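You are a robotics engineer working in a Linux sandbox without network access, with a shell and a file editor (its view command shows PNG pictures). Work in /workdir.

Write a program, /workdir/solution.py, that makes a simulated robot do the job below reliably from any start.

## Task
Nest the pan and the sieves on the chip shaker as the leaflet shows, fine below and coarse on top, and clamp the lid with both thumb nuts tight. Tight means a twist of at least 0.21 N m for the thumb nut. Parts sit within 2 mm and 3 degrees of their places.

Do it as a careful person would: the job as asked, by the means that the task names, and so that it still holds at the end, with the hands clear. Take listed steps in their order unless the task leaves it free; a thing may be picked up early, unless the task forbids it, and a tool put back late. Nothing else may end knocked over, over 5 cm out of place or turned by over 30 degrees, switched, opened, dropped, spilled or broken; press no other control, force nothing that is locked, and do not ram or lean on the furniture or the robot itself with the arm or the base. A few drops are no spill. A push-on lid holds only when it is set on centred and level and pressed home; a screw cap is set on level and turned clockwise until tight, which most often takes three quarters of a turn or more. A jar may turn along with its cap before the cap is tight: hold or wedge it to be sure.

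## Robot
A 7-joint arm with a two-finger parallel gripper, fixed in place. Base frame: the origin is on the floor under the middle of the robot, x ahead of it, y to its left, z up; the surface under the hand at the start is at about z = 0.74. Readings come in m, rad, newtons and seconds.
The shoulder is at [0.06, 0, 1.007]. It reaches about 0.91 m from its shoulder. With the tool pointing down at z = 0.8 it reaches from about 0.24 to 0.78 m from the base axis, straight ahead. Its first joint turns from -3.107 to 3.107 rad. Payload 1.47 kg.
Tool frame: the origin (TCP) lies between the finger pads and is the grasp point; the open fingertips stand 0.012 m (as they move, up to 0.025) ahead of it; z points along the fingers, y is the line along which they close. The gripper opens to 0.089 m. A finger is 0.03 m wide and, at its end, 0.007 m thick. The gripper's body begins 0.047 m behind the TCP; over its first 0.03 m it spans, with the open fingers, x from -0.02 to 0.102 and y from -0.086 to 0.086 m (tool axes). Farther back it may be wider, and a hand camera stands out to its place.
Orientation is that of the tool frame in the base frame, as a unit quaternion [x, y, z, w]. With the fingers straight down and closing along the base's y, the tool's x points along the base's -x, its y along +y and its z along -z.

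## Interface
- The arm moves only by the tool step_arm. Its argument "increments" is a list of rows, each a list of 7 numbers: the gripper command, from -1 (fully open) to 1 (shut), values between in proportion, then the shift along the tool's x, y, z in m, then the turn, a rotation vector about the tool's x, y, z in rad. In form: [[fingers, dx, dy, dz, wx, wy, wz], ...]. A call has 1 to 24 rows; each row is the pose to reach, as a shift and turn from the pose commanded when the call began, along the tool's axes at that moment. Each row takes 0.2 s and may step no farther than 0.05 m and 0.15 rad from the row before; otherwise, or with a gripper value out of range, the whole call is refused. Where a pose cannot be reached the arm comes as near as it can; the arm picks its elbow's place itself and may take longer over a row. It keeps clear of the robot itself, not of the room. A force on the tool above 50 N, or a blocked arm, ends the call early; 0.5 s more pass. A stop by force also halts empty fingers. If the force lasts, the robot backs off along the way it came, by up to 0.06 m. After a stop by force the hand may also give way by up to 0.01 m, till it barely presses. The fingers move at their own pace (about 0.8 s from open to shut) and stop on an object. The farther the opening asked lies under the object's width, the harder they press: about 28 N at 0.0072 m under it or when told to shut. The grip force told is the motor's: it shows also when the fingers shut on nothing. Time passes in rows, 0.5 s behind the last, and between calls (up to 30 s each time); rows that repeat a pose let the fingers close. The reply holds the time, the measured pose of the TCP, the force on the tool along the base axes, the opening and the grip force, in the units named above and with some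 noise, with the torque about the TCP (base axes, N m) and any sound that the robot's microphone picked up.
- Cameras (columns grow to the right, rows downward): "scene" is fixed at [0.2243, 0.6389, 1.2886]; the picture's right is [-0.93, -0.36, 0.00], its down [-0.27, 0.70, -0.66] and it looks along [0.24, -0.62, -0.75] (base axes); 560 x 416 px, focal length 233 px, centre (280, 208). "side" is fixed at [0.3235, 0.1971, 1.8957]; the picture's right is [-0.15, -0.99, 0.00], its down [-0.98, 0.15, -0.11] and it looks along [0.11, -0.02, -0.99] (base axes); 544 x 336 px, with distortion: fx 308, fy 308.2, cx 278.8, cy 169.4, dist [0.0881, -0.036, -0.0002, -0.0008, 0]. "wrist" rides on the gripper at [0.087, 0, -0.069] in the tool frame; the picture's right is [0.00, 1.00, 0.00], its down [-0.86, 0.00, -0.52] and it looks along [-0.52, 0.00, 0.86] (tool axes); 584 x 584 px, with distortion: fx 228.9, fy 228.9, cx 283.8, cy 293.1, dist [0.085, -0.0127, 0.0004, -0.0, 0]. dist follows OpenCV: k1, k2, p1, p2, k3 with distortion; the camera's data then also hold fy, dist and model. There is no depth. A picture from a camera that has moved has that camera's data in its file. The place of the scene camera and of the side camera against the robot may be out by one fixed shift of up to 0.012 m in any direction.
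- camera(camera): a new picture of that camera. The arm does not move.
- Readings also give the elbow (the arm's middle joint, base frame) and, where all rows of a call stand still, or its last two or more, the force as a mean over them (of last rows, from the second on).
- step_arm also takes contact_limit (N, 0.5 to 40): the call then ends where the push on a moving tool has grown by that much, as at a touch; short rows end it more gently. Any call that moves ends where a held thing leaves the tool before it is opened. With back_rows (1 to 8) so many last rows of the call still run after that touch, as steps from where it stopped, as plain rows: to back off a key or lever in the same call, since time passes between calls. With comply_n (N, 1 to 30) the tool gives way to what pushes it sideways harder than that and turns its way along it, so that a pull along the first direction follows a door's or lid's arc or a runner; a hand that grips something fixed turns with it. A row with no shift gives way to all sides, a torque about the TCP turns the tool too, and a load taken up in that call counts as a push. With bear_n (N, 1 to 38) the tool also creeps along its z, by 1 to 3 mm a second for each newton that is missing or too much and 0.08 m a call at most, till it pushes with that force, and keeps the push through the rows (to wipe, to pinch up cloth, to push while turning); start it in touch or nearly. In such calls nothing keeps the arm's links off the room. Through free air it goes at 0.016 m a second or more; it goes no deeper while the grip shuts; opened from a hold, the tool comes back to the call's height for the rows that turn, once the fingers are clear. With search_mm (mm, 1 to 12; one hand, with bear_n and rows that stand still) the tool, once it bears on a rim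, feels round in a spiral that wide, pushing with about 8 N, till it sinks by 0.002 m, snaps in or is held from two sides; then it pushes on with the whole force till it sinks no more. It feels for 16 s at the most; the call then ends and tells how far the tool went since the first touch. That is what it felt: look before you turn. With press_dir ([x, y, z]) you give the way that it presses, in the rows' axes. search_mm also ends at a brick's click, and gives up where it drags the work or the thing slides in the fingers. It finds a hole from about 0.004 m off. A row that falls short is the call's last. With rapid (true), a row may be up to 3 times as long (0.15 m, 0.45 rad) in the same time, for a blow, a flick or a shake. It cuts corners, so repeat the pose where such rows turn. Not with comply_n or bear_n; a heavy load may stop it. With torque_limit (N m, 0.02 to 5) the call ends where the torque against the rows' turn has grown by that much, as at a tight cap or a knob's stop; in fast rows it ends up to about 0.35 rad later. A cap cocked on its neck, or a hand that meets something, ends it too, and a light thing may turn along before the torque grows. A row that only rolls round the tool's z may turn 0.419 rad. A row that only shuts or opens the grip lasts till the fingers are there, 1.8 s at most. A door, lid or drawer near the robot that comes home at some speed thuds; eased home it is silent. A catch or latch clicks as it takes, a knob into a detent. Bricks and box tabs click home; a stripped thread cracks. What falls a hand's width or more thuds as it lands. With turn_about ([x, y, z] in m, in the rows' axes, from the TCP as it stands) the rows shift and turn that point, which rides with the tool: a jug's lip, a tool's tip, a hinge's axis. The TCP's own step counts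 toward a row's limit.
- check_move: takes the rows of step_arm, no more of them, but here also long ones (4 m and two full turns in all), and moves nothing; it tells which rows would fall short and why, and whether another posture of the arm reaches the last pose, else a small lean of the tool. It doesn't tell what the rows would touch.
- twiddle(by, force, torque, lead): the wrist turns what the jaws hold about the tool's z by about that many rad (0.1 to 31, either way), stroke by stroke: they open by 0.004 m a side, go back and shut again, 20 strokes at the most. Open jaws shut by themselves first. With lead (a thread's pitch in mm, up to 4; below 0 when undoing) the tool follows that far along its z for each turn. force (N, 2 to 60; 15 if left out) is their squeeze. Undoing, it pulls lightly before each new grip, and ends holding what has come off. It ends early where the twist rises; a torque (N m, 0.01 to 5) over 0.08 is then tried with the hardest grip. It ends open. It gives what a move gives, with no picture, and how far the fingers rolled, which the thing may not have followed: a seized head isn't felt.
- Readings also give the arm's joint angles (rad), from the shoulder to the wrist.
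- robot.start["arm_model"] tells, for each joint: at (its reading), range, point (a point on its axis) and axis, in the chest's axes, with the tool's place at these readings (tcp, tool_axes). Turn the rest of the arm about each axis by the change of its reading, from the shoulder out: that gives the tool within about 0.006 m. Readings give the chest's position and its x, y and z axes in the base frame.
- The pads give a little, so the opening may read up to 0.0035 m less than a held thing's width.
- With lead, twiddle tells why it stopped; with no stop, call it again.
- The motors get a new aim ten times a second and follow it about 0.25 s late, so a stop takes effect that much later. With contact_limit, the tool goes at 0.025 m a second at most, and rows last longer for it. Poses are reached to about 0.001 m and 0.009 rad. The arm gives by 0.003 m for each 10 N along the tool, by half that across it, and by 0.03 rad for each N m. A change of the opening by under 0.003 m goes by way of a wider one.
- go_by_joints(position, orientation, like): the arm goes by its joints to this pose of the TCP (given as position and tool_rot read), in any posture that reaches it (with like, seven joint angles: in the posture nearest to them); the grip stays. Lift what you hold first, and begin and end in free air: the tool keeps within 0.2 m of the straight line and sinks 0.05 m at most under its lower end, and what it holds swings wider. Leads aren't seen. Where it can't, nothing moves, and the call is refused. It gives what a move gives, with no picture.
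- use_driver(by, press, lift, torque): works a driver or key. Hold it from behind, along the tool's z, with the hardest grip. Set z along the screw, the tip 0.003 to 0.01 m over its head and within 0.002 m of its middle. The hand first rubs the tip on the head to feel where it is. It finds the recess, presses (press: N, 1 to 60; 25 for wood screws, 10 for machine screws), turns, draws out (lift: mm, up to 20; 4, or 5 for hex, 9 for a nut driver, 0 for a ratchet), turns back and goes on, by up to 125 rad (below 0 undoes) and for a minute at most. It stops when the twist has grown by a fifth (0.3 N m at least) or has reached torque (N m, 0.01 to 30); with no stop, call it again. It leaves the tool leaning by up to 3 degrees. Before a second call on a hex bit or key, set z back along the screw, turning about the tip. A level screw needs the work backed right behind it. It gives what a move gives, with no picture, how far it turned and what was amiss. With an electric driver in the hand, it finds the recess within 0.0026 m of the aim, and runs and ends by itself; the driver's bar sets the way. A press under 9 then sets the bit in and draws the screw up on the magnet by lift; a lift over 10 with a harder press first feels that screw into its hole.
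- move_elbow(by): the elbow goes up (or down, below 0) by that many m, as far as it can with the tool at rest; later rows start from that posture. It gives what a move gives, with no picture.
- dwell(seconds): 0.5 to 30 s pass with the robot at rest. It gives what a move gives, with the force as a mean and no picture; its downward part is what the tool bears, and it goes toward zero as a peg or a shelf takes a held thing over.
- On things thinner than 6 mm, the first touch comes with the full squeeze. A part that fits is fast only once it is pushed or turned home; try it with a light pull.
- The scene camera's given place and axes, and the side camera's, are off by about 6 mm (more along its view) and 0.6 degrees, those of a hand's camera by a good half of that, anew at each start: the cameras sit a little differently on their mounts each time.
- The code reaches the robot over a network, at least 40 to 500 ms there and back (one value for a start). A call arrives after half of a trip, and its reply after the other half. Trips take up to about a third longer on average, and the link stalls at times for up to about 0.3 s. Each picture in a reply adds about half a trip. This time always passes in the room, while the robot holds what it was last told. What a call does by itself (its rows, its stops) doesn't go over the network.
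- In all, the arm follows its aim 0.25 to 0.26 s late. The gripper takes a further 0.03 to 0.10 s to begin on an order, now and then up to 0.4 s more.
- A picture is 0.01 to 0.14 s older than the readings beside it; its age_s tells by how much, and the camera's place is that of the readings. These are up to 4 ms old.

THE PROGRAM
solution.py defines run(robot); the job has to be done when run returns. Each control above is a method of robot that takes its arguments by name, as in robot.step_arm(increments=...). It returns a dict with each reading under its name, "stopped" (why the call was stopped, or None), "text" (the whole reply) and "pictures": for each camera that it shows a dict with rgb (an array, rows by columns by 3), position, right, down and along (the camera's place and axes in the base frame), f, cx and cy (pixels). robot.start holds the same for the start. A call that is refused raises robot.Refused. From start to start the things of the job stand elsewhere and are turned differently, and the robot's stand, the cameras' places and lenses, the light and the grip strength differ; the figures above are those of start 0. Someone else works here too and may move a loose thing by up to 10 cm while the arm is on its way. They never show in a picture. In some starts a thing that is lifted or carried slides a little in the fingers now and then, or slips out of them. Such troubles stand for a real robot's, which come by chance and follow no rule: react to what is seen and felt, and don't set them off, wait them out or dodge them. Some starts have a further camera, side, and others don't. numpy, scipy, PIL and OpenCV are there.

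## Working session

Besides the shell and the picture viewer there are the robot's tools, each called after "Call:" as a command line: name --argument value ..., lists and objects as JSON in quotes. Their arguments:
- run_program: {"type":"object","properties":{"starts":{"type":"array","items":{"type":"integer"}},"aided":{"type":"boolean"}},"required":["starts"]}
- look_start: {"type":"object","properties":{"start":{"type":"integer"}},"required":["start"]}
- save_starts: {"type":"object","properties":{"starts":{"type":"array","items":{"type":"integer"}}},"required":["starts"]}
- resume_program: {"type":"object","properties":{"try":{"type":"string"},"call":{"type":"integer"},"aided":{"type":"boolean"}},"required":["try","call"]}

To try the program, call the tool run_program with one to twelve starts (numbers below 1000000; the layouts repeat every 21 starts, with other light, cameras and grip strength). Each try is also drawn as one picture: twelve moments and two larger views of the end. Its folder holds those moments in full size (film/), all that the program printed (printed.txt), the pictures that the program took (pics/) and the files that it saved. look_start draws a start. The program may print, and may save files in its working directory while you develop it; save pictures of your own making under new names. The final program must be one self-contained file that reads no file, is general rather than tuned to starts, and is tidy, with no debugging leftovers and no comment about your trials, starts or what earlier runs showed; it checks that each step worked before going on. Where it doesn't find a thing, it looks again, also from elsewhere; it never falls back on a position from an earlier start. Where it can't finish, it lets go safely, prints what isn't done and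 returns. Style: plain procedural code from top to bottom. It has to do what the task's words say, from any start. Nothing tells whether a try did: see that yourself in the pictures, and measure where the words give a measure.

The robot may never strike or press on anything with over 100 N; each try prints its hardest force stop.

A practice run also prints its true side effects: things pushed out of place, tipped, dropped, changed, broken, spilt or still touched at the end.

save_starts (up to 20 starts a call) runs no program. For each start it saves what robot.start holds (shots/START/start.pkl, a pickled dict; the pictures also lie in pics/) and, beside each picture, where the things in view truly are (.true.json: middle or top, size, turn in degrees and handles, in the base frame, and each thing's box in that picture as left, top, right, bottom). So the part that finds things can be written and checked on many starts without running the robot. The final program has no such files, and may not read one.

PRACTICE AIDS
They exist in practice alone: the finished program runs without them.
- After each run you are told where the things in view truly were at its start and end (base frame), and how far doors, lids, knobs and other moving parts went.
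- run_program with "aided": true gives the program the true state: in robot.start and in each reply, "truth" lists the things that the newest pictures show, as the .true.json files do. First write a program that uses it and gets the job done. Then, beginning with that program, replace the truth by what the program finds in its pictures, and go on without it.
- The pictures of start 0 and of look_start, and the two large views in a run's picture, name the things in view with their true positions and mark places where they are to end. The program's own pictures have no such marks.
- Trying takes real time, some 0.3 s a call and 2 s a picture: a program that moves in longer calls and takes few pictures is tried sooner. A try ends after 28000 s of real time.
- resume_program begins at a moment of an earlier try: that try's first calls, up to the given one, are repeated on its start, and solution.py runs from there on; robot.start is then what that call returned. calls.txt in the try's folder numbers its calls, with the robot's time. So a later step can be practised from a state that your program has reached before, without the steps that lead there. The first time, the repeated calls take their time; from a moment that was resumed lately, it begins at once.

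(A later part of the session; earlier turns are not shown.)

```bash
cd /workdir; cat src/p1_base.py src/p3_plan.py
```

```text
"""Nest the pan and the sieves on the chip shaker, put the lid on and tighten both thumb nuts.

The things are found by fitting their outlines to pictures of the wrist camera. Each part is
looked at again before it is gripped, in the fingers and in its place; one that has been moved or
has slipped is looked for and fetched anew. The job itself is do_job, at the end of the file.

Lengths are in m, angles in rad. A pose is a 4 x 4 matrix in the base frame; the frame of a
thing has its origin in the middle of its underside and z along its axis.
"""
import itertools
from types import SimpleNamespace

import cv2
import numpy as np
from scipy.spatial.transform import Rotation

# The parts, bottom to top, and their dimensions.
BOWLS = ('pan', 'fine sieve', 'medium sieve', 'coarse sieve')
PARTS = (*BOWLS, 'lid', 'nut', 'nut')
LID, FIRST_NUT = PARTS.index('lid'), PARTS.index('nut')
BOWL_R, BOWL_WALL, BOWL_H, SKIRT = 0.051, 0.003, 0.042, 0.008
BASE_L, BASE_W, BASE_H = 0.100, 0.070, 0.046
RING_IN, RING_OUT, RING_H = 0.048, 0.054, 0.054
ROD_X, ROD_R, ROD_H = 0.072, 0.0037, 0.207
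LID_R, LID_H, BAR_L, BAR_W, BAR_H, HOLE_R = 0.053, 0.003, 0.088, 0.014, 0.006, 0.0053
KNOB_R, KNOB_H = 0.012, 0.030
NUT_R, NUT_H, BOSS_R, BOSS_H, NUT_HOLE = 0.015, 0.016, 0.008, 0.006, 0.0044
LEAD_IN, PITCH, FLAT = 0.0035, 0.00125, np.pi / 6
STACK_H = BASE_H + 4 * (BOWL_H - SKIRT) + SKIRT
TABLE_Z = 0.74

FULL_GAP = 0.089
X, Y, Z = np.eye(3)

# What is known about the robot and the job so far; set_up lists the fields.
S = SimpleNamespace()


class Failed(Exception):
    """A step cannot be finished."""


class Lost(Exception):
    """The part is not, or no longer, in the fingers."""


# ---------------------------------------------------------------- geometry

def frame(position=(0, 0, 0), axes=np.eye(3)):
    pose = np.eye(4)
    pose[:3, :3], pose[:3, 3] = axes, position
    return pose


def turn(rotvec):
    return frame(axes=cv2.Rodrigues(np.asarray(rotvec, float))[0])


def upright(position, yaw=0.0):
    return frame(position) @ turn(yaw * Z)


def raised(pose, height):
    return frame(height * Z) @ pose


def inverse(pose):
    return frame(-pose[:3, 3] @ pose[:3, :3], pose[:3, :3].T)


def place(pose, points):
    return points @ np.swapaxes(pose[..., :3, :3], -1, -2) + pose[..., None, :3, 3]


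def rotvec_of(pose):
    return Rotation.from_matrix(pose[..., :3, :3]).as_rotvec()


def yaw_of(pose):
    return np.arctan2(pose[1, 0] - pose[0, 1], pose[0, 0] + pose[1, 1])


def tilt_of(pose):
    return np.arccos(min(abs(pose[2, 2]), 1.0))


def apart(a, b):
    """Horizontal distance between two poses."""
    return np.linalg.norm(a[:2, 3] - b[:2, 3])


def wrap(angle, period=2 * np.pi):
    return (angle + period / 2) % period - period / 2


def nudged(pose, by):
    """The pose shifted by by[:3] and turned by by[3:], both in its own axes."""
    return pose @ frame(by[:3]) @ turn(by[3:])


def lying(spot, quarters):
    """The pose of a nut that is tipped over by so many quarter turns, with its head over the spot."""
    middle = (BOSS_H + NUT_H) / 2
    height = (middle, NUT_R * np.cos(FLAT / 2), NUT_H - middle)[quarters]
    return raised(spot, height) @ turn(quarters * np.pi / 2 * Y) @ frame(-middle * Z)


def tipped(pose):
    """By how many quarter turns a thing is tipped over."""
    return 1 - round(pose[2, 2])


def righted(pose):
    """The pose that a fallen nut would have if it stood upright in its place."""
    return pose @ inverse(lying(np.eye(4), tipped(pose)))


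def tip_reach(gap):
    """How far the fingertips stand ahead of the TCP."""
    return 0.025 - 0.013 * (max(gap, 0) / FULL_GAP) ** 3.5


def hand_boxes(gap):
    """The hand as boxes (low corner, high corner) in the tool frame; fingers come first."""
    half, tip = gap / 2, tip_reach(gap)
    boxes = []
    for width, inner, outer, back, front in ((0.016, half, half + 0.008, 0.024, 0.0),
                                             (0.016, half, half + 0.020, 0.062, 0.018),
                                             (0.020, half / 2, half + 0.044, 0.100, 0.055)):
        boxes.append([(-width, inner, tip - back), (width, outer, tip - front)])
        boxes.append([(-width, -outer, tip - back), (width, -inner, tip - front)])
    boxes += [[(-0.027, -0.055, -0.090), (0.027, 0.055, -0.047)],
              [(-0.058, -0.055, -0.290), (0.040, 0.055, -0.085)],
              [(0.030, -0.008, -0.135), (0.085, 0.008, -0.075)],
              [(0.068, -0.014, -0.095), (0.104, 0.014, -0.055)]]
    return np.array(boxes)


def corners(box):
    return np.array(list(itertools.product(*box.T)))


# ---------------------------------------------------------------- the things' edges

def circle(radius, z, count, x=0.0):
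    """Edges are arrays of rows: a point, then the edge's direction there."""
    angle = (np.arange(count) + 0.5) * 2 * np.pi / count
    cos, sin, zero = np.cos(angle), np.sin(angle), np.zeros(count)
    return np.column_stack([x + radius * cos, radius * sin, zero + z, -sin, cos, zero])


def line(start, end, count):
    start, span = np.asarray(start, float), np.subtract(end, start)
    points = start + span * ((np.arange(count) + 0.5) / count)[:, None]
    return np.hstack([points, np.tile(span / np.linalg.norm(span), (count, 1))])


def polygon(vertices, spacing):
    ends = zip(vertices, np.roll(vertices, -1, axis=0))
    return np.vstack([line(a, b, max(2, int(np.linalg.norm(b - a) / spacing))) for a, b in ends])


def rectangle(x, y, z, spacing):
    return polygon(np.array([(x, -y, z), (x, y, z), (-x, y, z), (-x, -y, z)]), spacing)


def facing(edges, eye):
    """The part of an anticlockwise level outline whose wall is seen from the eye."""
    sight = eye - edges[:, :3]
    outward = np.cross(edges[:, 3:], Z)
    return edges[(sight * outward).sum(1) > 0.1 * np.linalg.norm(sight, axis=1)]


def flanks(radius, low, high, count, eye, x=0.0):
    """The two outline edges of an upright cylinder."""
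    across = np.cross(eye - x * X, Z)
    across *= radius / (np.linalg.norm(across) + 1e-9)
    feet = (x * X + across, x * X - across)
    return np.vstack([line(foot + low * Z, foot + high * Z, count) for foot in feet])


def unhidden(edges, eye, radius, low, high):
    """The edges that are not behind an upright cylinder on the axis."""
    points = edges[:, :3]
    seen = np.ones(len(points), bool)
    for z in np.linspace(low, high, 12):
        share = (z - points[:, 2]) / (eye[2] - points[:, 2])
        crossing = points[:, :2] + share[:, None] * (eye[:2] - points[:, :2])
        seen &= (share < 0) | (np.linalg.norm(crossing, axis=1) > radius)
    return edges[seen]


def nut_outline(eye):
    """The edges of a nut that show from above, from the side or from below."""
    top, bottom = (polygon(circle(NUT_R, z, 12)[:, :3], 0.002) for z in (NUT_H, BOSS_H))
    slope = eye[2] / (np.linalg.norm(eye[:2]) + 1e-9)
    if slope > 0.5:
        return np.vstack([top, facing(bottom, eye), circle(NUT_HOLE, NUT_H, 16)])
    edges = [facing(top, eye), flanks(NUT_R, BOSS_H, NUT_H, 5, eye), flanks(BOSS_R, 0, BOSS_H / 2, 2, eye)]
    if slope < -0.25:
        edges += [unhidden(bottom, eye, BOSS_R, 0, BOSS_H), circle(BOSS_R, 0, 32), circle(NUT_HOLE, 0, 16)]
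    else:
        edges += [facing(bottom, eye), facing(circle(BOSS_R, 0, 24), eye)]
    return np.vstack(edges)


def outline(kind, eye):
    """The edges of a thing that show from the eye, all in its own frame; a closed shaker shows its lid."""
    if kind in BOWLS:
        return np.vstack([circle(BOWL_R, BOWL_H, 72), circle(BOWL_R - BOWL_WALL, BOWL_H, 72),
                          facing(circle(BOWL_R, SKIRT, 48), eye)])
    if kind == 'nut':
        return nut_outline(eye)
    if kind == 'boss':
        edges = np.vstack([circle(BOSS_R, z, 32) for z in (0, BOSS_H)])
        return edges[edges[:, :2] @ eye[:2] > 0]
    if kind == 'lid':
        disc = circle(LID_R, LID_H, 60)
        flat = np.vstack([disc[np.abs(disc[:, 1]) > BAR_W + 0.003], rectangle(BAR_L, BAR_W, BAR_H, 0.006),
                          circle(HOLE_R, BAR_H, 16, ROD_X), circle(HOLE_R, BAR_H, 16, -ROD_X)])
        return np.vstack([unhidden(flat, eye, KNOB_R + 0.001, BAR_H, KNOB_H), circle(KNOB_R, KNOB_H - 0.001, 16),
                          flanks(KNOB_R, BAR_H, KNOB_H - 0.002, 4, eye)])
    if S.lid is not None:
        edges = outline('lid', place(inverse(S.lid), eye[None])[0])
        return np.hstack([place(S.lid, edges[:, :3]), edges[:, 3:] @ S.lid[:3, :3].T])
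    edges = [rectangle(BASE_L, BASE_W, BASE_H, 0.012), circle(RING_IN, RING_H, 60), circle(RING_OUT, RING_H, 60)]
    for x in (ROD_X, -ROD_X):
        edges += [flanks(ROD_R, RING_H, ROD_H - 0.003, 20, eye, x), circle(ROD_R, ROD_H, 8, x)]
    return unhidden(np.vstack(edges), eye, BOWL_R + 0.001, RING_H + 0.001, S.stack) if S.stack else np.vstack(edges)


def hull_points(kind):
    """Points that span a part, in its own frame."""
    points = outline(kind, Z)[:, :3]
    return np.vstack([points, points * (1, 1, 0)])


# ---------------------------------------------------------------- the arm's reach and room

DOWN = frame(axes=np.diag([1.0, -1.0, -1.0]))
# The height over the table at which parts are carried, and the distance at which the hand has to lean to reach one.
CARRY, FAR = 0.29, 0.77
HOVER_LEANS = (0, 0.08, 0.16, 0.24, 0.32, 0.4)
NUT_LEANS = (0, 0.1, 0.2, 0.3, 0.4, 0.5, 0.6)


def arm(joints):
    """For rows of joint angles: the tool's poses, the joints' centres and their axes."""
    moved = np.tile(np.eye(4), (len(joints), 1, 1))
    centres, axes = [], []
    for point, axis, angle in zip(S.points, S.axes, (joints - S.at).T):
        centres.append(place(moved, point[None])[:, 0])
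        axes.append(moved[:, :3, :3] @ axis)
        step = np.tile(np.eye(4), (len(joints), 1, 1))
        step[:, :3, :3] = Rotation.from_rotvec(angle[:, None] * axis).as_matrix()
        step[:, :3, 3] = point - step[:, :3, :3] @ point
        moved = moved @ step
    return moved @ S.tool_at, np.stack(centres, 1), np.stack(axes, 1)


def bearing(pose):
    return np.arctan2(pose[..., 1, 3] - S.shoulder[1], pose[..., 0, 3] - S.shoulder[0])


def how_far(pose):
    """Horizontal distance from the shoulder."""
    return np.linalg.norm(pose[:2, 3] - S.shoulder[:2])


def postures(poses):
    """Joint angles with the elbow straight up for each pose, and the reach to spare (below 0: out of reach)."""
    joints = np.tile([0, 0.4, 0, 1.5, 0, 1.2, 0], (len(poses), 1))
    joints[:, 0] = bearing(poses)
    joints[:, 6] = wrap(joints[:, 0] - np.arctan2(poses[:, 1, 0] + poses[:, 0, 1], poses[:, 0, 0] - poses[:, 1, 1]))
    used = [0, 1, 3, 4, 5, 6]
    for _ in range(25):
        tools, centres, axes = arm(joints)
        twist = Rotation.from_matrix(poses[:, :3, :3] @ tools[:, :3, :3].swapaxes(1, 2)).as_rotvec()
        error = np.hstack([poses[:, :3, 3] - tools[:, :3, 3], 0.3 * twist])
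        rates = np.concatenate([np.cross(axes, tools[:, None, :3, 3] - centres), 0.3 * axes], 2)[:, used]
        step = np.linalg.solve(rates @ rates.swapaxes(1, 2) + 2e-4 * np.eye(6), rates @ error[..., None])[..., 0]
        joints[:, used] += np.clip(step, -0.25, 0.25)
        joints[:, 3] = np.maximum(joints[:, 3], 0.1)
    inside = ((joints > S.limits[:, 0] + 0.1) & (joints < S.limits[:, 1] - 0.1)).all(1) & (np.abs(joints[:, 6]) < 2.6)
    spare = S.arm_length - 0.010 - np.linalg.norm(centres[:, 5] - S.shoulder, axis=1)
    return joints, np.where(inside & (np.linalg.norm(error, axis=1) < 0.001), spare, -1)


def obstacles(without=None, stack=True):
    """Points on the shaker and on the loose parts; the part at the pose 'without' is left out."""
    fixed = [rectangle(BASE_L, BASE_W, BASE_H, 0.008)]
    fixed += [circle(ROD_R, z, 4, x) for x in (ROD_X, -ROD_X) for z in np.linspace(BASE_H, ROD_H, 20)]
    if stack:
        fixed += [circle(RING_OUT, z, 36) for z in np.arange(max(S.stack, RING_H), BASE_H, -0.015)]
    if S.lid is not None:
        fixed.append(circle(KNOB_R, STACK_H + KNOB_H, 12))
        fixed += [circle(NUT_R, STACK_H + KNOB_H, 12, x) for x in (ROD_X, -ROD_X) if stack]
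    cloud = [place(S.shaker, np.vstack(fixed)[:, :3])]
    for kind, pose in S.loose:
        if without is None or apart(pose, without) > 0.012:
            cloud.append(place(pose, outline(kind, Z)[::2, :3]))
    return np.vstack(cloud)


def room(joints, gap, cloud, loaded=False):
    """The least distance from the hand, its load and the arm to the cloud and the table, over rows of joints."""
    tools, centres, axes = arm(joints)
    boxes = hand_boxes(gap)
    least = place(tools, np.vstack([corners(box) for box in boxes[2:]]))[..., 2].min() - S.table
    if loaded:
        points = place(S.load, hull_points(S.held))
        boxes = np.concatenate([boxes, [[points.min(0), points.max(0)]]])
    local = ((cloud - tools[:, None, :3, 3]) @ tools[:, :3, :3])[:, :, None]
    outside = np.maximum(np.maximum(boxes[:, 0] - local, local - boxes[:, 1]), 0)
    least = min(least, np.linalg.norm(outside, axis=3).min())
    shoulder, elbow, wrist = centres[:, 1], centres[:, 3], centres[:, 5]
    fork = wrist - 0.055 * axes[:, 5]
    for start, end, radius in ((shoulder, elbow, 0.06), (elbow, wrist, 0.048), (fork, fork - 0.12 * axes[:, 4], 0.045)):
        offset, link = cloud - start[:, None], (end - start)[:, None]
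        share = np.clip((offset * link).sum(2) / (link * link).sum(2), 0, 1)
        least = min(least, np.linalg.norm(offset - share[..., None] * link, axis=2).min() - radius)
    return least


def leaned(pose, height, lean):
    """The pose at this height over the table, with the fingers swung away from the robot by lean."""
    angle = bearing(pose)
    axes = turn(lean * np.array([np.sin(angle), -np.cos(angle), 0]))[:3, :3] @ pose[:3, :3]
    return frame((pose[0, 3], pose[1, 3], S.table + height), axes)


def approach(finals, costs, gaps, rise, cloud):
    """The best way down to one of the final tool poses: from carrying height by way of a pose just above it."""
    poses = np.array([[final, raised(final, rise)] + [leaned(final, CARRY, lean) for lean in HOVER_LEANS]
                      for final in finals])
    joints, spare = postures(poses.reshape(-1, 4, 4))
    joints, spare = joints.reshape(len(finals), -1, 7), spare.reshape(len(finals), -1)
    least = spare[:, :2].min(1)
    costs = costs + 0.05 * joints[:, 0, 6] ** 2 + 60 * np.maximum(0.015 - least, 0)
    best = None
    for i in np.argsort(costs):
        if best and costs[i] > best.cost:
            break
        if least[i] < 0 or spare[i, 2:].max() < 0:
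            continue
        top = 2 + np.argmax(spare[i, 2:] >= 0)
        path = np.vstack([np.linspace(joints[i, 0], joints[i, 1], 3), np.linspace(joints[i, 1], joints[i, top], 8)[1:]])
        clear = room(path, gaps[i], cloud)
        cost = costs[i] + 100 * max(0.015 - clear, 0)
        if clear > 0.003 and (not best or cost < best.cost):
            best = SimpleNamespace(final=poses[i, 0], hover=poses[i, top], gap=gaps[i], cost=cost, clear=clear, index=i)
    return best


# ---------------------------------------------------------------- grips

def rim_grip(side):
    """The tool's pose in a bowl's frame, pinching its wall."""
    return frame((0, side * (BOWL_R - BOWL_WALL / 2), BOWL_H + 0.002)) @ DOWN


def knob_grip(floor, lean):
    """The tool's pose around an upright knob or nut, the pads' lower corner just above floor."""
    tip = (0.02 * lean + 0.015 * np.sign(lean) * (np.cos(lean) - 1), 0, floor + 0.015 * abs(np.sin(lean)))
    return frame(tip) @ DOWN @ turn(lean * Y) @ frame(-tip_reach(0.028) * Z)


def nut_grip(lean):
    return knob_grip(0.004, lean)


def corner_grip(lean):
    """The tool's pose over a spot, the pads' lower corner just above it."""
    return frame(0.0025 * Z) @ DOWN @ turn(lean * Y) @ frame((0.015 * np.sign(lean), 0, -tip_reach(0.028)))


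def righting_grip(pose):
    """A grip on a fallen nut that leans so far over that the hand can give it a quarter turn towards upright."""
    return inverse(pose) @ righted(pose) @ turn(np.pi * Z) @ corner_grip(1.05)


def grips(kind, pose, goal):
    """The ways to hold a part: cost and the tool's pose in its frame. Steep ones only serve to bring it nearer."""
    steep = () if on_shaker(goal) else (0.75, 0.9)
    if kind in BOWLS:
        return [(0, rim_grip(side)) for side in (1, -1)]
    if tipped(pose):
        return [(abs(lean), inverse(pose) @ righted(pose) @ turn(yaw * Z) @ corner_grip(lean))
                for lean in (0, 0.15, 0.3, -0.3, 0.6) for yaw in (0, np.pi)]
    if kind == 'nut':
        return [(4 * lean, nut_grip(lean)) for lean in NUT_LEANS + steep] + [(3, nut_grip(-0.3))] * S.fallen
    return [(4 * lean + np.cos(yaw) ** 2, turn(yaw * Z) @ knob_grip(0.011, lean))
            for lean in (0, 0.1, 0.2, 0.3, 0.4) + steep for yaw in np.arange(12) * np.pi / 12]


def alike(kind, pose):
    """The part's pose turned about its upright axis, by the steps that leave a standing part about the same."""
    count = {'lid': 2, 'nut': 36 if S.fallen else 12}.get(kind, 24)
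    return [pose @ turn(2 * np.pi * k / count * np.round(Z @ pose[:3, :3])) for k in range(count)]


def grip_width(kind):
    return {'nut': 0.029, 'lid': 0.025}.get(kind, 0.004)


def open_gap(kind):
    return 0.03 if kind in BOWLS else 0.048


def way_to_take(kind, pose, grip):
    """A far bowl is pinched with the hand leaning in over it; it then swings into line with the pads."""
    pads, options = frame(0.016 * Z), []
    for lean in np.arange(10 if kind in BOWLS else 1) * 0.1:
        leaning = grip @ pads @ turn(-np.sign(grip[1, 3]) * lean * X) @ inverse(pads)
        options += [(same @ leaning, 3 * lean, open_gap(kind) + 0.01 * lean)
                    for same in ([pose] if tipped(pose) == 1 else alike(kind, pose))]
    finals, costs, gaps = map(np.array, zip(*options))
    return approach(finals, costs, gaps, 0.055, obstacles(pose, stack=kind == 'nut' or not on_shaker(pose)))


def way_inward(way):
    """The way up with a part held at the edge of the reach, once it is brought nearer just above the table."""
    cloud, ways = obstacles(), [way]
    for heading in bearing(way.final) + span(0.8, 0.4):
        for length in np.arange(1, 6) * 0.03:
            final = frame((-length * np.cos(heading), -length * np.sin(heading), 0.006)) @ way.final
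            if room(postures(final[None])[0], grip_width(S.held), cloud, loaded=True) < 0.008:
                break
            ways.append(approach(final[None], np.zeros(1), [way.gap], 0.055, cloud))
    return min(filter(None, ways), key=lambda way: how_far(way.final) + 0.02 * way.cost)


def on_shaker(pose):
    return apart(pose, S.shaker) < 0.08


def way_to_put(kind, goal, grip):
    """The way to the goal, with the part turned so that it is ready for what comes next; or None.

    On its rod a nut is to be screwed, and on its side it is to be taken again and righted.
    """
    goals = alike(kind, goal)
    costs = np.zeros(len(goals))
    if tipped(goal) == 1:
        takes = [way_to_take(kind, same, righting_grip(same)) for same in goals]
        costs = np.array([take.cost if take else 100 for take in takes])
    if kind == 'nut' and on_shaker(goal):
        high, low = turning_range(goal, grip)
        if high - low < 0.8:
            return None
        shares = np.linspace(0, 0.6, 6)
        goals = [upright(goal[:3, 3], high - share * (high - low)) for share in shares]
        costs = shares + max(1.7 - (high - low), 0)
    gaps = np.full(len(goals), open_gap(kind))
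    return approach(np.array(goals) @ grip, costs, gaps, 0.03, obstacles(stack=not on_shaker(goal)))


def choose_grip(kind, pose, goal):
    """The way to take the part, with a grip that also lets it be put at its goal; None if there is none."""
    best, options = None, grips(kind, pose, goal) if tipped(goal) == tipped(pose) else [(0, righting_grip(pose))]
    for cost, grip in sorted(options, key=lambda option: option[0]):
        if best and cost > best.cost - 0.2:
            break
        put = way_to_put(kind, goal, grip)
        take = put and way_to_take(kind, pose, grip)
        if take and (not best or cost + put.cost + take.cost < best.cost):
            best = take
            best.cost, best.grip, best.goal = cost + put.cost + take.cost, grip, goal
    return best


def plan(kind, pose, goal):
    """The way to take the part to its goal or, if no grip serves for both ends, to a free spot; or None.

    A nut that has fallen over is put down a quarter turn nearer to upright.
    """
    ends = [lying(free_spot(), tipped(pose) - k) for k in (1, 0)] if tipped(pose) else [goal, free_spot()]
    return next(filter(None, (choose_grip(kind, pose, end) for end in ends)), None)


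def turning_range(nut, grip):
    """The widest range of yaws, highest first, in which the hand can turn the nut with this grip."""
    yaws = bearing(nut) + span(1.9, 0.1) - yaw_of(grip @ DOWN)
    cloud = obstacles(stack=False)
    joints, spare = postures(np.array([upright(nut[:3, 3], yaw) @ grip for yaw in yaws]))
    good = [more > 0.004 and room(row[None], open_gap('nut'), cloud) > 0.004 for row, more in zip(joints, spare)]
    runs = [list(run) for ok, run in itertools.groupby(range(len(yaws)), key=good.__getitem__) if ok]
    run = max(runs, key=len, default=[0])
    return yaws[run[-1]], yaws[run[0]]


def turning_grip(nut):
    """The most upright grip that leaves room for good strokes, and its range of yaws."""
    for lean in NUT_LEANS:
        high, low = turning_range(nut, nut_grip(lean))
        if high - low > 1.65:
            return nut_grip(lean), high, low
    raise Failed('the hand cannot turn the nut where it is')


def goal_of(index):
    """Where the part with this index in PARTS belongs; a nut's goal is where it starts on its rod."""
    if index < LID:
        return raised(S.shaker, BASE_H + index * (BOWL_H - SKIRT))
    if index == LID:
        return raised(S.shaker, STACK_H)
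    return S.shaker @ frame((ROD_X if index == FIRST_NUT else -ROD_X, 0, ROD_H - LEAD_IN))


def free_spot():
    """A clear place within easy reach, among the places where the parts stood and so on the table."""
    cloud = obstacles()[:, :2]
    spots = np.array([a + share * (b - a) for a, b in itertools.combinations(S.on_table, 2)
                      for share in np.linspace(0, 1, 13)])
    clear = np.linalg.norm(spots[:, None] - cloud, axis=2).min(1)
    out = np.linalg.norm(spots - S.shoulder[:2], axis=1)
    from_shaker = np.linalg.norm(spots - S.shaker[:2, 3], axis=1)
    merit = np.minimum(clear, 0.12) - np.maximum(np.abs(out - 0.57) - 0.04, 0) - np.maximum(0.22 - from_shaker, 0)
    return upright((*spots[np.argmax(merit)], S.table))
```

```bash
cd /workdir; cat src/p4_act.py
```

```text
# ---------------------------------------------------------------- moving

def hand():
    return frame(S.reading['position'], Rotation.from_quat(S.reading['tool_rot']).as_matrix())


def close_to(a, b, distance, angle):
    return np.linalg.norm((a - b)[:3, 3]) < distance and np.linalg.norm(rotvec_of(inverse(a) @ b)) < angle


def command(name, aim, **arguments):
    """Run a control that takes the hand to aim; notices when the part has left the fingers.

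    Rows count from the pose last commanded, so that is kept in S.aim.
    """
    S.reading = getattr(S.robot, name)(**arguments)
    relaxed = hand() @ frame(-(S.reading['ft_force'] @ hand()[:3, :3]) * (0.00015, 0.00015, 0.0003))
    S.aim = aim if not S.reading['stopped'] and close_to(aim, relaxed, 0.002, 0.03) else relaxed
    if S.held and S.reading['finger_gap'] < 0.6 * grip_width(S.held):
        S.loose.append((S.held, upright((*(hand() @ S.load)[:2, 3], S.table))))
        S.held = None
        raise Lost
    return S.reading['stopped']


def step(rows, **options):
    """Run rows of shifts and turns with the fingers as they were last set."""
    fingers = float(np.clip(1 - 2 * S.gap / FULL_GAP, -1, 1))
    increments = [[fingers, *np.round(row, 6).tolist()] for row in rows]
    return command('step_arm', nudged(S.aim, rows[-1]), increments=increments, **options)


def set_gap(gap):
    if gap != S.gap:
        S.gap = gap
        step(np.zeros((2, 6)))


def move(target, pace=0.03, **options):
    """Go straight to the pose, at most pace in a row; tells why it stopped early, if it did."""
    for _ in range(6):
        change = inverse(S.aim) @ target
        way = np.concatenate([change[:3, 3], rotvec_of(change)])
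        count = int(max(np.linalg.norm(way[:3]) / pace, np.linalg.norm(way[3:]) / 0.12)) + 1
        rows = [way * k / count for k in range(1, min(count, 23) + 1)]
        stopped = step(rows + rows[-1:], **options)
        if stopped or count <= 23:
            break
    return stopped


def lift(height, pace=0.015, **options):
    return move(raised(S.aim, height), pace, **options)


def rise():
    """Go up to carrying height, leaning the hand as far as the reach calls for."""
    here = S.aim
    if here[2, 3] < S.table + CARRY - 0.01:
        tops = np.array([leaned(here, CARRY, lean) for lean in HOVER_LEANS])
        top = tops[np.argmax(postures(tops)[1] >= 0)]
        if not close_to(here, top, 1, 0.02):
            lift(min(0.03, S.table + CARRY - here[2, 3]))
        move(top)


def travel(target):
    """Go by the joints to a pose at carrying height or above, over the top where something is in the way."""
    rise()
    if close_to(hand(), target, 0.004, 0.03):
        return
    start, end = np.array(S.reading['joint angles']), postures(target[None])[0][0]
    legs = [(target, end)]
    path = np.linspace(start, end, 25)[2:-2]
    if S.shaker is not None and room(path, S.reading['finger_gap'], obstacles(), loaded=bool(S.held)) < 0.012:
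        middle = arm((start + end)[None] / 2)[0][0]
        out = middle[:2, 3] - S.shoulder[:2]
        middle[:3, 3] = (*(S.shoulder[:2] + out * min(1, 0.58 / np.linalg.norm(out))), S.table + CARRY + 0.09)
        legs.insert(0, (middle, postures(middle[None])[0][0]))
    for pose, joints in legs:
        try:
            command('go_by_joints', pose, position=pose[:3, 3].tolist(), like=joints.tolist(),
                    orientation=Rotation.from_matrix(pose[:3, :3]).as_quat().tolist())
        except S.robot.Refused:
            move(pose)
    if not close_to(hand(), target, 0.01, 0.1):
        raise Failed('the arm did not get where it was sent')


# ---------------------------------------------------------------- keeping track of the things

def snapshot():
    return make_view(S.robot.camera(camera='wrist')['pictures']['wrist'], S.reading)


def see_load(view):
    """Measure how the part sits in the fingers, where it may have slid or swivelled; tells whether it shows."""
    pads = frame(0.012 * Z)
    slides = spread(view.hand @ pads, span(0.008, 0.002), [0], span(0.012, 0.002), [0], span(0.42, 0.07), [0])
    slack = np.array([0.005, 0.0002, 0.005, 0.005, 0.1, 0.02]) if S.held == 'nut' else FREE
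    pose, score = best_fit([view], S.held, slides @ inverse(pads) @ S.load, slack)
    load = inverse(view.hand) @ pose
    # A nut is too small for its distance to be told well: it has moved only if it has done so across the view.
    sight = (S.load - S.mount)[:3, 3]
    across = np.linalg.norm(np.cross((load - S.load)[:3, 3], sight)) / np.linalg.norm(sight)
    if score > THERE and (S.held != 'nut' or across > 0.0015 or tilt_of(inverse(S.load) @ load) > 0.1):
        S.load = load
    return score > THERE


def look():
    """A picture of the room; a held part is measured in it and then left out."""
    view = snapshot()
    if S.held:
        view.shows_load = see_load(view)
        hide_load(view)
    return view


def note_parts(views):
    """Update the loose parts from these views; gives those that were seen."""
    seen, kept = [], []
    for kind in dict.fromkeys(S.left):
        wanted = S.left.count(kind) - (S.held == kind)
        found = find(views, kind)[:wanted]
        others = [pose for name, pose in S.loose if name == kind and all(apart(pose, new) > 0.02 for new in found)]
        others.sort(key=lambda pose: len(showing(views, kind, pose)))
        seen += [(kind, pose) for pose in found]
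        kept += [(kind, pose) for pose in others[:wanted - len(found)]]
    S.loose = seen + kept
    return seen


def note_shaker(views):
    """Update the shaker's pose from these views, with its rods in the same order; tells whether it was seen."""
    for pose in find(views, 'shaker')[:1]:
        if S.shaker is not None and abs(wrap(yaw_of(pose) - yaw_of(S.shaker))) > np.pi / 2:
            pose = pose @ turn(np.pi * Z)
        S.shaker = pose
        return True
    return False


def outlook(angle, out, height, lean):
    """A pose to look from: at this bearing, distance from the shoulder and height, leaning away from the robot."""
    position = (*(S.shoulder[:2] + out * np.array([np.cos(angle), np.sin(angle)])), S.table + height)
    return upright(position, angle) @ DOWN @ turn(lean * Y)


def survey(needed):
    """Look over the table, from more and more places, till the needed things are all seen."""
    rounds = ([outlook(angle, 0.50, 0.38, 0.35) for angle in np.linspace(-1.0, 1.0, 4)],
              [outlook(angle, 0.34, 0.36, 0.20) for angle in np.linspace(-1.2, 1.2, 5)],
              [outlook(angle, 0.68, 0.36, 0.50) for angle in np.linspace(-1.3, 1.3, 6)])
    views = []
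    for poses in rounds:
        rise()
        if not S.held:
            set_gap(FULL_GAP if views else 0.01)
        for pose in poses[::-1] if bearing(hand()) > 0 else poses:
            travel(pose)
            views.append(look())
        names = ['shaker'] if 'shaker' in needed and note_shaker(views) else []
        names += [kind for kind, _ in note_parts(views)]
        missing = [kind for kind in needed if names.count(kind) < needed.count(kind)]
        if not missing:
            return views
    raise Failed(f'the {missing[0]} is not to be seen')


def shaker_views():
    """Pictures of the shaker from above, with the camera on three sides of it."""
    views = []
    for swing in (1.9, 0, -1.9):
        height = CARRY + 0.02 * bool(S.stack or S.held)
        travel(outlook(bearing(S.shaker), min(how_far(S.shaker), 0.63), height, 0) @ turn(swing * Z))
        views.append(look())
    return views


def take_stock():
    """Find the shaker and all the parts, and calibrate the wrist camera on them."""
    views = survey(['shaker', *PARTS]) + shaker_views()
    S.shaker, *poses = calibrate(views, [('shaker', S.shaker)] + S.loose)
    S.loose = [(kind, pose) for (kind, _), pose in zip(S.loose, poses)]
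    S.on_table = [pose[:2, 3] for pose in poses]


def shaker_stays(view):
    """Whether the shaker is where it was; if this picture leaves a doubt, it is found and measured anew."""
    pose, score = fit_near([view], 'shaker', S.shaker, 0.006)
    if score > THERE and close_to(pose, S.shaker, 0.002, 0.03):
        return True
    before = S.shaker
    pose, score = fit_near(shaker_views(), 'shaker', before, 0.012, span(0.06, 0.03))
    if score < SEEN:
        survey(['shaker'])
        pose, score = fit_near(shaker_views(), 'shaker', S.shaker, 0.012, span(0.06, 0.03))
    S.shaker = before if close_to(pose, before, 0.001, 0.015) else pose
    return False


def see_on_stack(view, kind, goal):
    """The pose of a bowl or the lid that lies at about its goal, or None."""
    offsets, tilts = span(0.009, 0.003), span(0.12, 0.06)
    pose, score = best_fit([view], kind, spread(goal, offsets, offsets, [0, 0.004, 0.008], tilts, tilts, [0]), FREE)
    return pose if score > THERE and colour_share(view, kind, pose) > 0.5 else None


# ---------------------------------------------------------------- taking a part

def nearest(kind, near):
    return min((pose for name, pose in S.loose if name == kind), key=lambda pose: apart(pose, near))


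def locate(kind, goal, near):
    """Bring the hand over the loose part of this kind that is nearest to a pose; gives its pose as seen from there."""
    for _ in range(8):
        pose = nearest(kind, near)
        way = plan(kind, righted(pose), goal)
        out = np.clip(how_far(pose), 0.35, 0.63)
        travel(way.hover if way else outlook(bearing(pose), out, 0.33, 0.2 + 1.5 * max(how_far(pose) - out, 0)))
        view = look()
        askew = see_on_stack(view, kind, goal) if kind != 'nut' and on_shaker(pose) else None
        if askew is not None:
            pose[:] = askew
            return pose
        note_parts([view])
        if nearest(kind, pose) is pose:
            survey([kind] * S.left.count(kind))
        elif apart(nearest(kind, pose), pose) < 0.02:
            # Whether a fallen nut is upside down shows only from close by.
            if way and kind == 'nut' and S.fallen and tipped(nearest(kind, pose)) != 1:
                move(raised(way.final, 0.07))
                note_parts([look()])
            return nearest(kind, pose)
    raise Failed(f'the {kind} does not stay where it is seen')


def grasp(kind, pose, way):
    """From above, take a last look at the part, close the fingers on it and lift it."""
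    set_gap(way.gap)
    travel(way.hover)
    move(raised(way.final, 0.055))
    yaws = {'lid': span(0.06, 0.03), 'nut': span(0.17, 0.17)}.get(kind, [0])
    seen, score = fit_near([look()], kind, pose, 0.006, yaws)
    if score < THERE:
        raise Lost
    final = (frame((seen - pose)[:3, 3]) if kind in BOWLS else seen @ inverse(pose)) @ way.final
    move(raised(final, 0.035))
    if move(final, 0.005, contact_limit=4) and (hand() - final)[2, 3] > 0.002:
        raise Lost
    set_gap(0)
    if abs(S.reading['finger_gap'] / grip_width(kind) - 1) > (1.2 if kind in BOWLS else 0.15):
        raise Lost
    S.held, S.load = kind, frame((inverse(hand()) @ final)[:3, 3] * (1, 0, 1)) @ inverse(way.grip)
    S.loose = [(name, other) for name, other in S.loose if other is not pose]
    if how_far(pose) > FAR:
        way = way_inward(way)
        move(way.final, 0.015)
    lift(0.055)
    if not look().shows_load:
        lift(-0.055, 0.004, contact_limit=3)
        let_go()
        S.loose.append((kind, pose))
        raise Lost
    move(way.hover)


def fetch(kind, goal, near):
    """Pick a part up for its goal; where the plan has a stop on the way, it is put down there."""
    pose = locate(kind, goal, near)
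    way = plan(kind, pose, goal)
    if not way:
        raise Failed(f'the {kind} cannot be reached with a grip that is clear of the other things')
    grasp(kind, pose, way)
    if way.goal is not goal:
        set_aside(way.goal)
        raise Lost


def let_go():
    kind, S.held = S.held, None
    set_gap(open_gap(kind))


def get_clear(kind):
    """After a miss or a slip, open the fingers and go up."""
    set_gap(open_gap(kind))
    rise()


# ---------------------------------------------------------------- putting a part in its place

# Where to try a part that does not go into its seat, around where the seat is taken to be.
PROBES = np.vstack([np.zeros(6), circle(0.0012, 0, 6), circle(0.0024, 0, 10)])[:, :3]


def above(goal):
    """How far the held part is above its goal."""
    return (hand() @ S.load - goal)[2, 3]


def put(pose, pace=0.03, **options):
    """Move the held part to this pose."""
    return move(pose @ inverse(S.load), pace, **options)


def bring(index):
    """Carry the held part over its place on the shaker; gives that place, turned as suits the arm."""
    checked = False
    for _ in range(3):
        way = way_to_put(S.held, goal_of(index), inverse(S.load))
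        if not way:
            break
        goal = way.final @ S.load
        travel(way.hover)
        if checked or shaker_stays(look()):
            return goal
        checked = True
    set_aside(free_spot())
    raise Lost


def insert(goal, depth):
    """Lower the held bowl or lid into its seat, which it enters depth above the goal."""
    put(raised(goal, depth + 0.012))
    for count, offset in enumerate(PROBES):
        if count % 4 == 0:
            look()
        put(raised(frame(offset) @ goal, depth + 0.003))
        put(raised(frame(offset) @ goal, -0.001), 0.0015, contact_limit=3)
        if above(goal) < depth - 0.003:
            break
        lift(0.003)
    else:
        lift(0.012)
        set_aside(free_spot())
        raise Lost
    for _ in range(3):
        if above(goal) < 0.003 and apart(hand() @ S.load, goal) < 0.0009:
            break
        put(raised(goal, max(above(goal), 0.002)), 0.001, contact_limit=3)
        lift(-0.001 - above(goal), 0.0015, contact_limit=3)


def stack(index):
    """Seat the held bowl or lid on the shaker's axis, let go of it and see that it sits right."""
    kind, goal = S.held, bring(index)
    insert(goal, ROD_H - STACK_H - LID_H if kind == 'lid' else SKIRT)
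    let_go()
    lift(0.05)
    pose = see_on_stack(look(), kind, goal)
    if pose is None or apart(pose, goal) > 0.0018 or (pose - goal)[2, 3] > 0.003 or tilt_of(pose) > 0.045:
        S.loose.append((kind, goal))
        raise Lost
    return pose


def set_aside(spot):
    """Put the held part down on the table."""
    kind = S.held
    way = way_to_put(kind, spot, inverse(S.load))
    if not way:
        raise Failed(f'there is no room to put the {kind} down')
    spot = way.final @ S.load
    travel(way.hover)
    look()
    put(raised(spot, 0.02))
    lift(-0.024, 0.002, contact_limit=3)
    let_go()
    S.loose.append((kind, spot))
    lift(0.05)


# ---------------------------------------------------------------- the nuts

SEAT_H = STACK_H + BAR_H
# The torque that a nut has to bear, with a margin over the 0.21 N m that count as tight.
TIGHT = 0.29


def swing(axis, angle, pace, **options):
    """Turn the hand about the upright line through axis, anticlockwise from above; gives the angle turned."""
    rolls = tilt_of(S.aim) < 0.02 and np.linalg.norm((S.aim[:3, 3] - axis)[:2]) < 0.0012
    count = int(abs(angle) / (pace if rolls else min(pace, 0.14))) + 1
    turned, stopped = 0, None
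    for rows in np.array_split(np.full(count, angle / count), max(count // 24, int(abs(angle) / 3.15)) + 1):
        start = S.aim
        centre = np.zeros(3) if rolls else place(inverse(start), axis[None])[0]
        spins = np.outer(np.cumsum(rows), -Z if rolls else Z @ start[:3, :3])
        rows = np.hstack([centre - Rotation.from_rotvec(spins).apply(centre), spins])
        stopped = step([*rows, rows[-1]], **options)
        turned += wrap(yaw_of(S.aim @ inverse(start)) - np.sign(angle)) + np.sign(angle)
        if stopped:
            break
    return turned, stopped


def swing_to(axis, yaw, grip, high, low):
    """Turn the hand within its range till the grip's nut has this yaw."""
    middle = (high + low) / 2
    angle = yaw - middle - wrap(yaw_of(S.aim @ inverse(grip)) - middle)
    if abs(angle) > 0.05:
        swing(axis, angle, 0.4)


def screwed(nut, angle):
    """The nut's pose after a clockwise turn by angle."""
    return nudged(nut, (0, 0, -PITCH * angle / (2 * np.pi), 0, 0, -angle))


def start_nut(index):
    """Set the held nut on its rod and turn it till the thread holds it against a light pull; gives its pose."""
    goal = bring(index)
    for attempt in range(4):
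        put(raised(goal, LEAD_IN + 0.012))
        look()
        high, low = turning_range(goal, inverse(S.load))
        goal = upright(goal[:3, 3], high)
        put(raised(goal, LEAD_IN + 0.005))
        put(raised(goal, -0.005), 0.0015, contact_limit=3)
        if above(goal) > 0.0015 or attempt:
            step(np.zeros((2, 6)), bear_n=8, search_mm=5 + attempt, press_dir=(-Z @ hand()[:3, :3]).tolist())
        axis = (goal if apart(hand() @ S.load, goal) > 0.001 else hand() @ S.load)[:3, 3]
        lift(-0.002, 0.001, contact_limit=3)
        turned, _ = swing(axis, -min(high - low, np.pi), 0.14, torque_limit=0.15)
        if lift(0.012, 0.001, contact_limit=5):
            let_go()
            return screwed(goal, -turned)
        swing(axis, -turned, 0.4)
    set_aside(free_spot())
    raise Lost


def see_nut(views, nut):
    """The nut's pose on its rod, from these views."""
    guesses = spread(nut, [0], [0], span(0.006, 0.001), [0], [0], [-0.17, 0, 0.17])
    seen, score = best_fit(views, 'nut', guesses, FREE * (0, 0, 1, 0, 0, 1))
    if score < SEEN:
        raise Failed('a nut is not on its rod')
    return seen


def twist(nut):
    """The torque with which the nut resists a clockwise turn."""
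    return (S.reading['ft_torque'] + np.cross((hand() - nut)[:3, 3], S.reading['ft_force']))[2]


def stroke(nut, turning, angle, pace, torque):
    """Grip the nut on two flats and turn it clockwise; gives its new pose and whether it bore the torque."""
    grip, high, low = turning
    start = high - (high - yaw_of(nut)) % FLAT
    nut = upright(nut[:3, 3], start)
    swing_to(nut[:3, 3], start, *turning)
    if not close_to(S.aim, nut @ grip, 0.0005, 0.01):
        move(nut @ grip)
    set_gap(0)
    if abs(S.reading['finger_gap'] - grip_width('nut')) > 0.004:
        raise Failed('a nut is not on its rod')
    limit = float(max(torque - twist(nut), 0.1))
    turned, stopped = swing(nut[:3, 3], -min(angle, start - low, np.pi), pace, torque_limit=limit)
    return screwed(nut, -turned), bool(stopped)


def run_down(nut):
    """Turn the nut down its rod till it all but touches the lid's bar; gives its new pose."""
    turning, stops = turning_grip(nut), 0
    move(upright(nut[:3, 3], yaw_of(hand() @ DOWN)) @ turning[0])
    for _ in range(60):
        left = (nut[2, 3] - S.table - SEAT_H) / PITCH * 2 * np.pi - 0.5
        if left < 0.1 or stops == 2:
            return nut
        nut, stopped = stroke(nut, turning, left, 0.28, 0.2)
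        set_gap(0.044)
        stops = stops + 1 if stopped else 0
    raise Failed('a nut does not go down its rod')


def tighten(nut):
    """Go to the nut and turn it a little; tells whether it bore the torque, in which case it gets a firm last turn."""
    turning = grip, high, low = turning_grip(nut)
    if apart(hand(), nut) > 0.03:
        finals = np.array([upright(nut[:3, 3], yaw) @ grip for yaw in np.linspace(high, (high + low) / 2, 5)])
        way = approach(finals, np.arange(5.0), [open_gap('nut')] * 5, 0.03, obstacles(stack=False))
        if not way:
            raise Failed('a nut cannot be reached on its rod')
        travel(way.hover)
        move(raised(way.final, 0.02))
        move(way.final, 0.004, contact_limit=4)
    _, bore = stroke(upright(nut[:3, 3], yaw_of(see_nut([look()], nut))), turning, 0.38, 0.03, TIGHT)
    if bore:
        swing(nut[:3, 3], -0.2, 0.08)
    set_gap(0.044)
    return bore


def clamp():
    """Tighten the nuts by turns, so that the lid stays level, till each has borne the torque four times."""
    borne = [0, 0]
    for index in [1, 0] * 20:
        borne[index] += tighten(S.nuts[index])
        if min(borne) >= 4:
            return
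    raise Failed('the nuts do not get tight')
```

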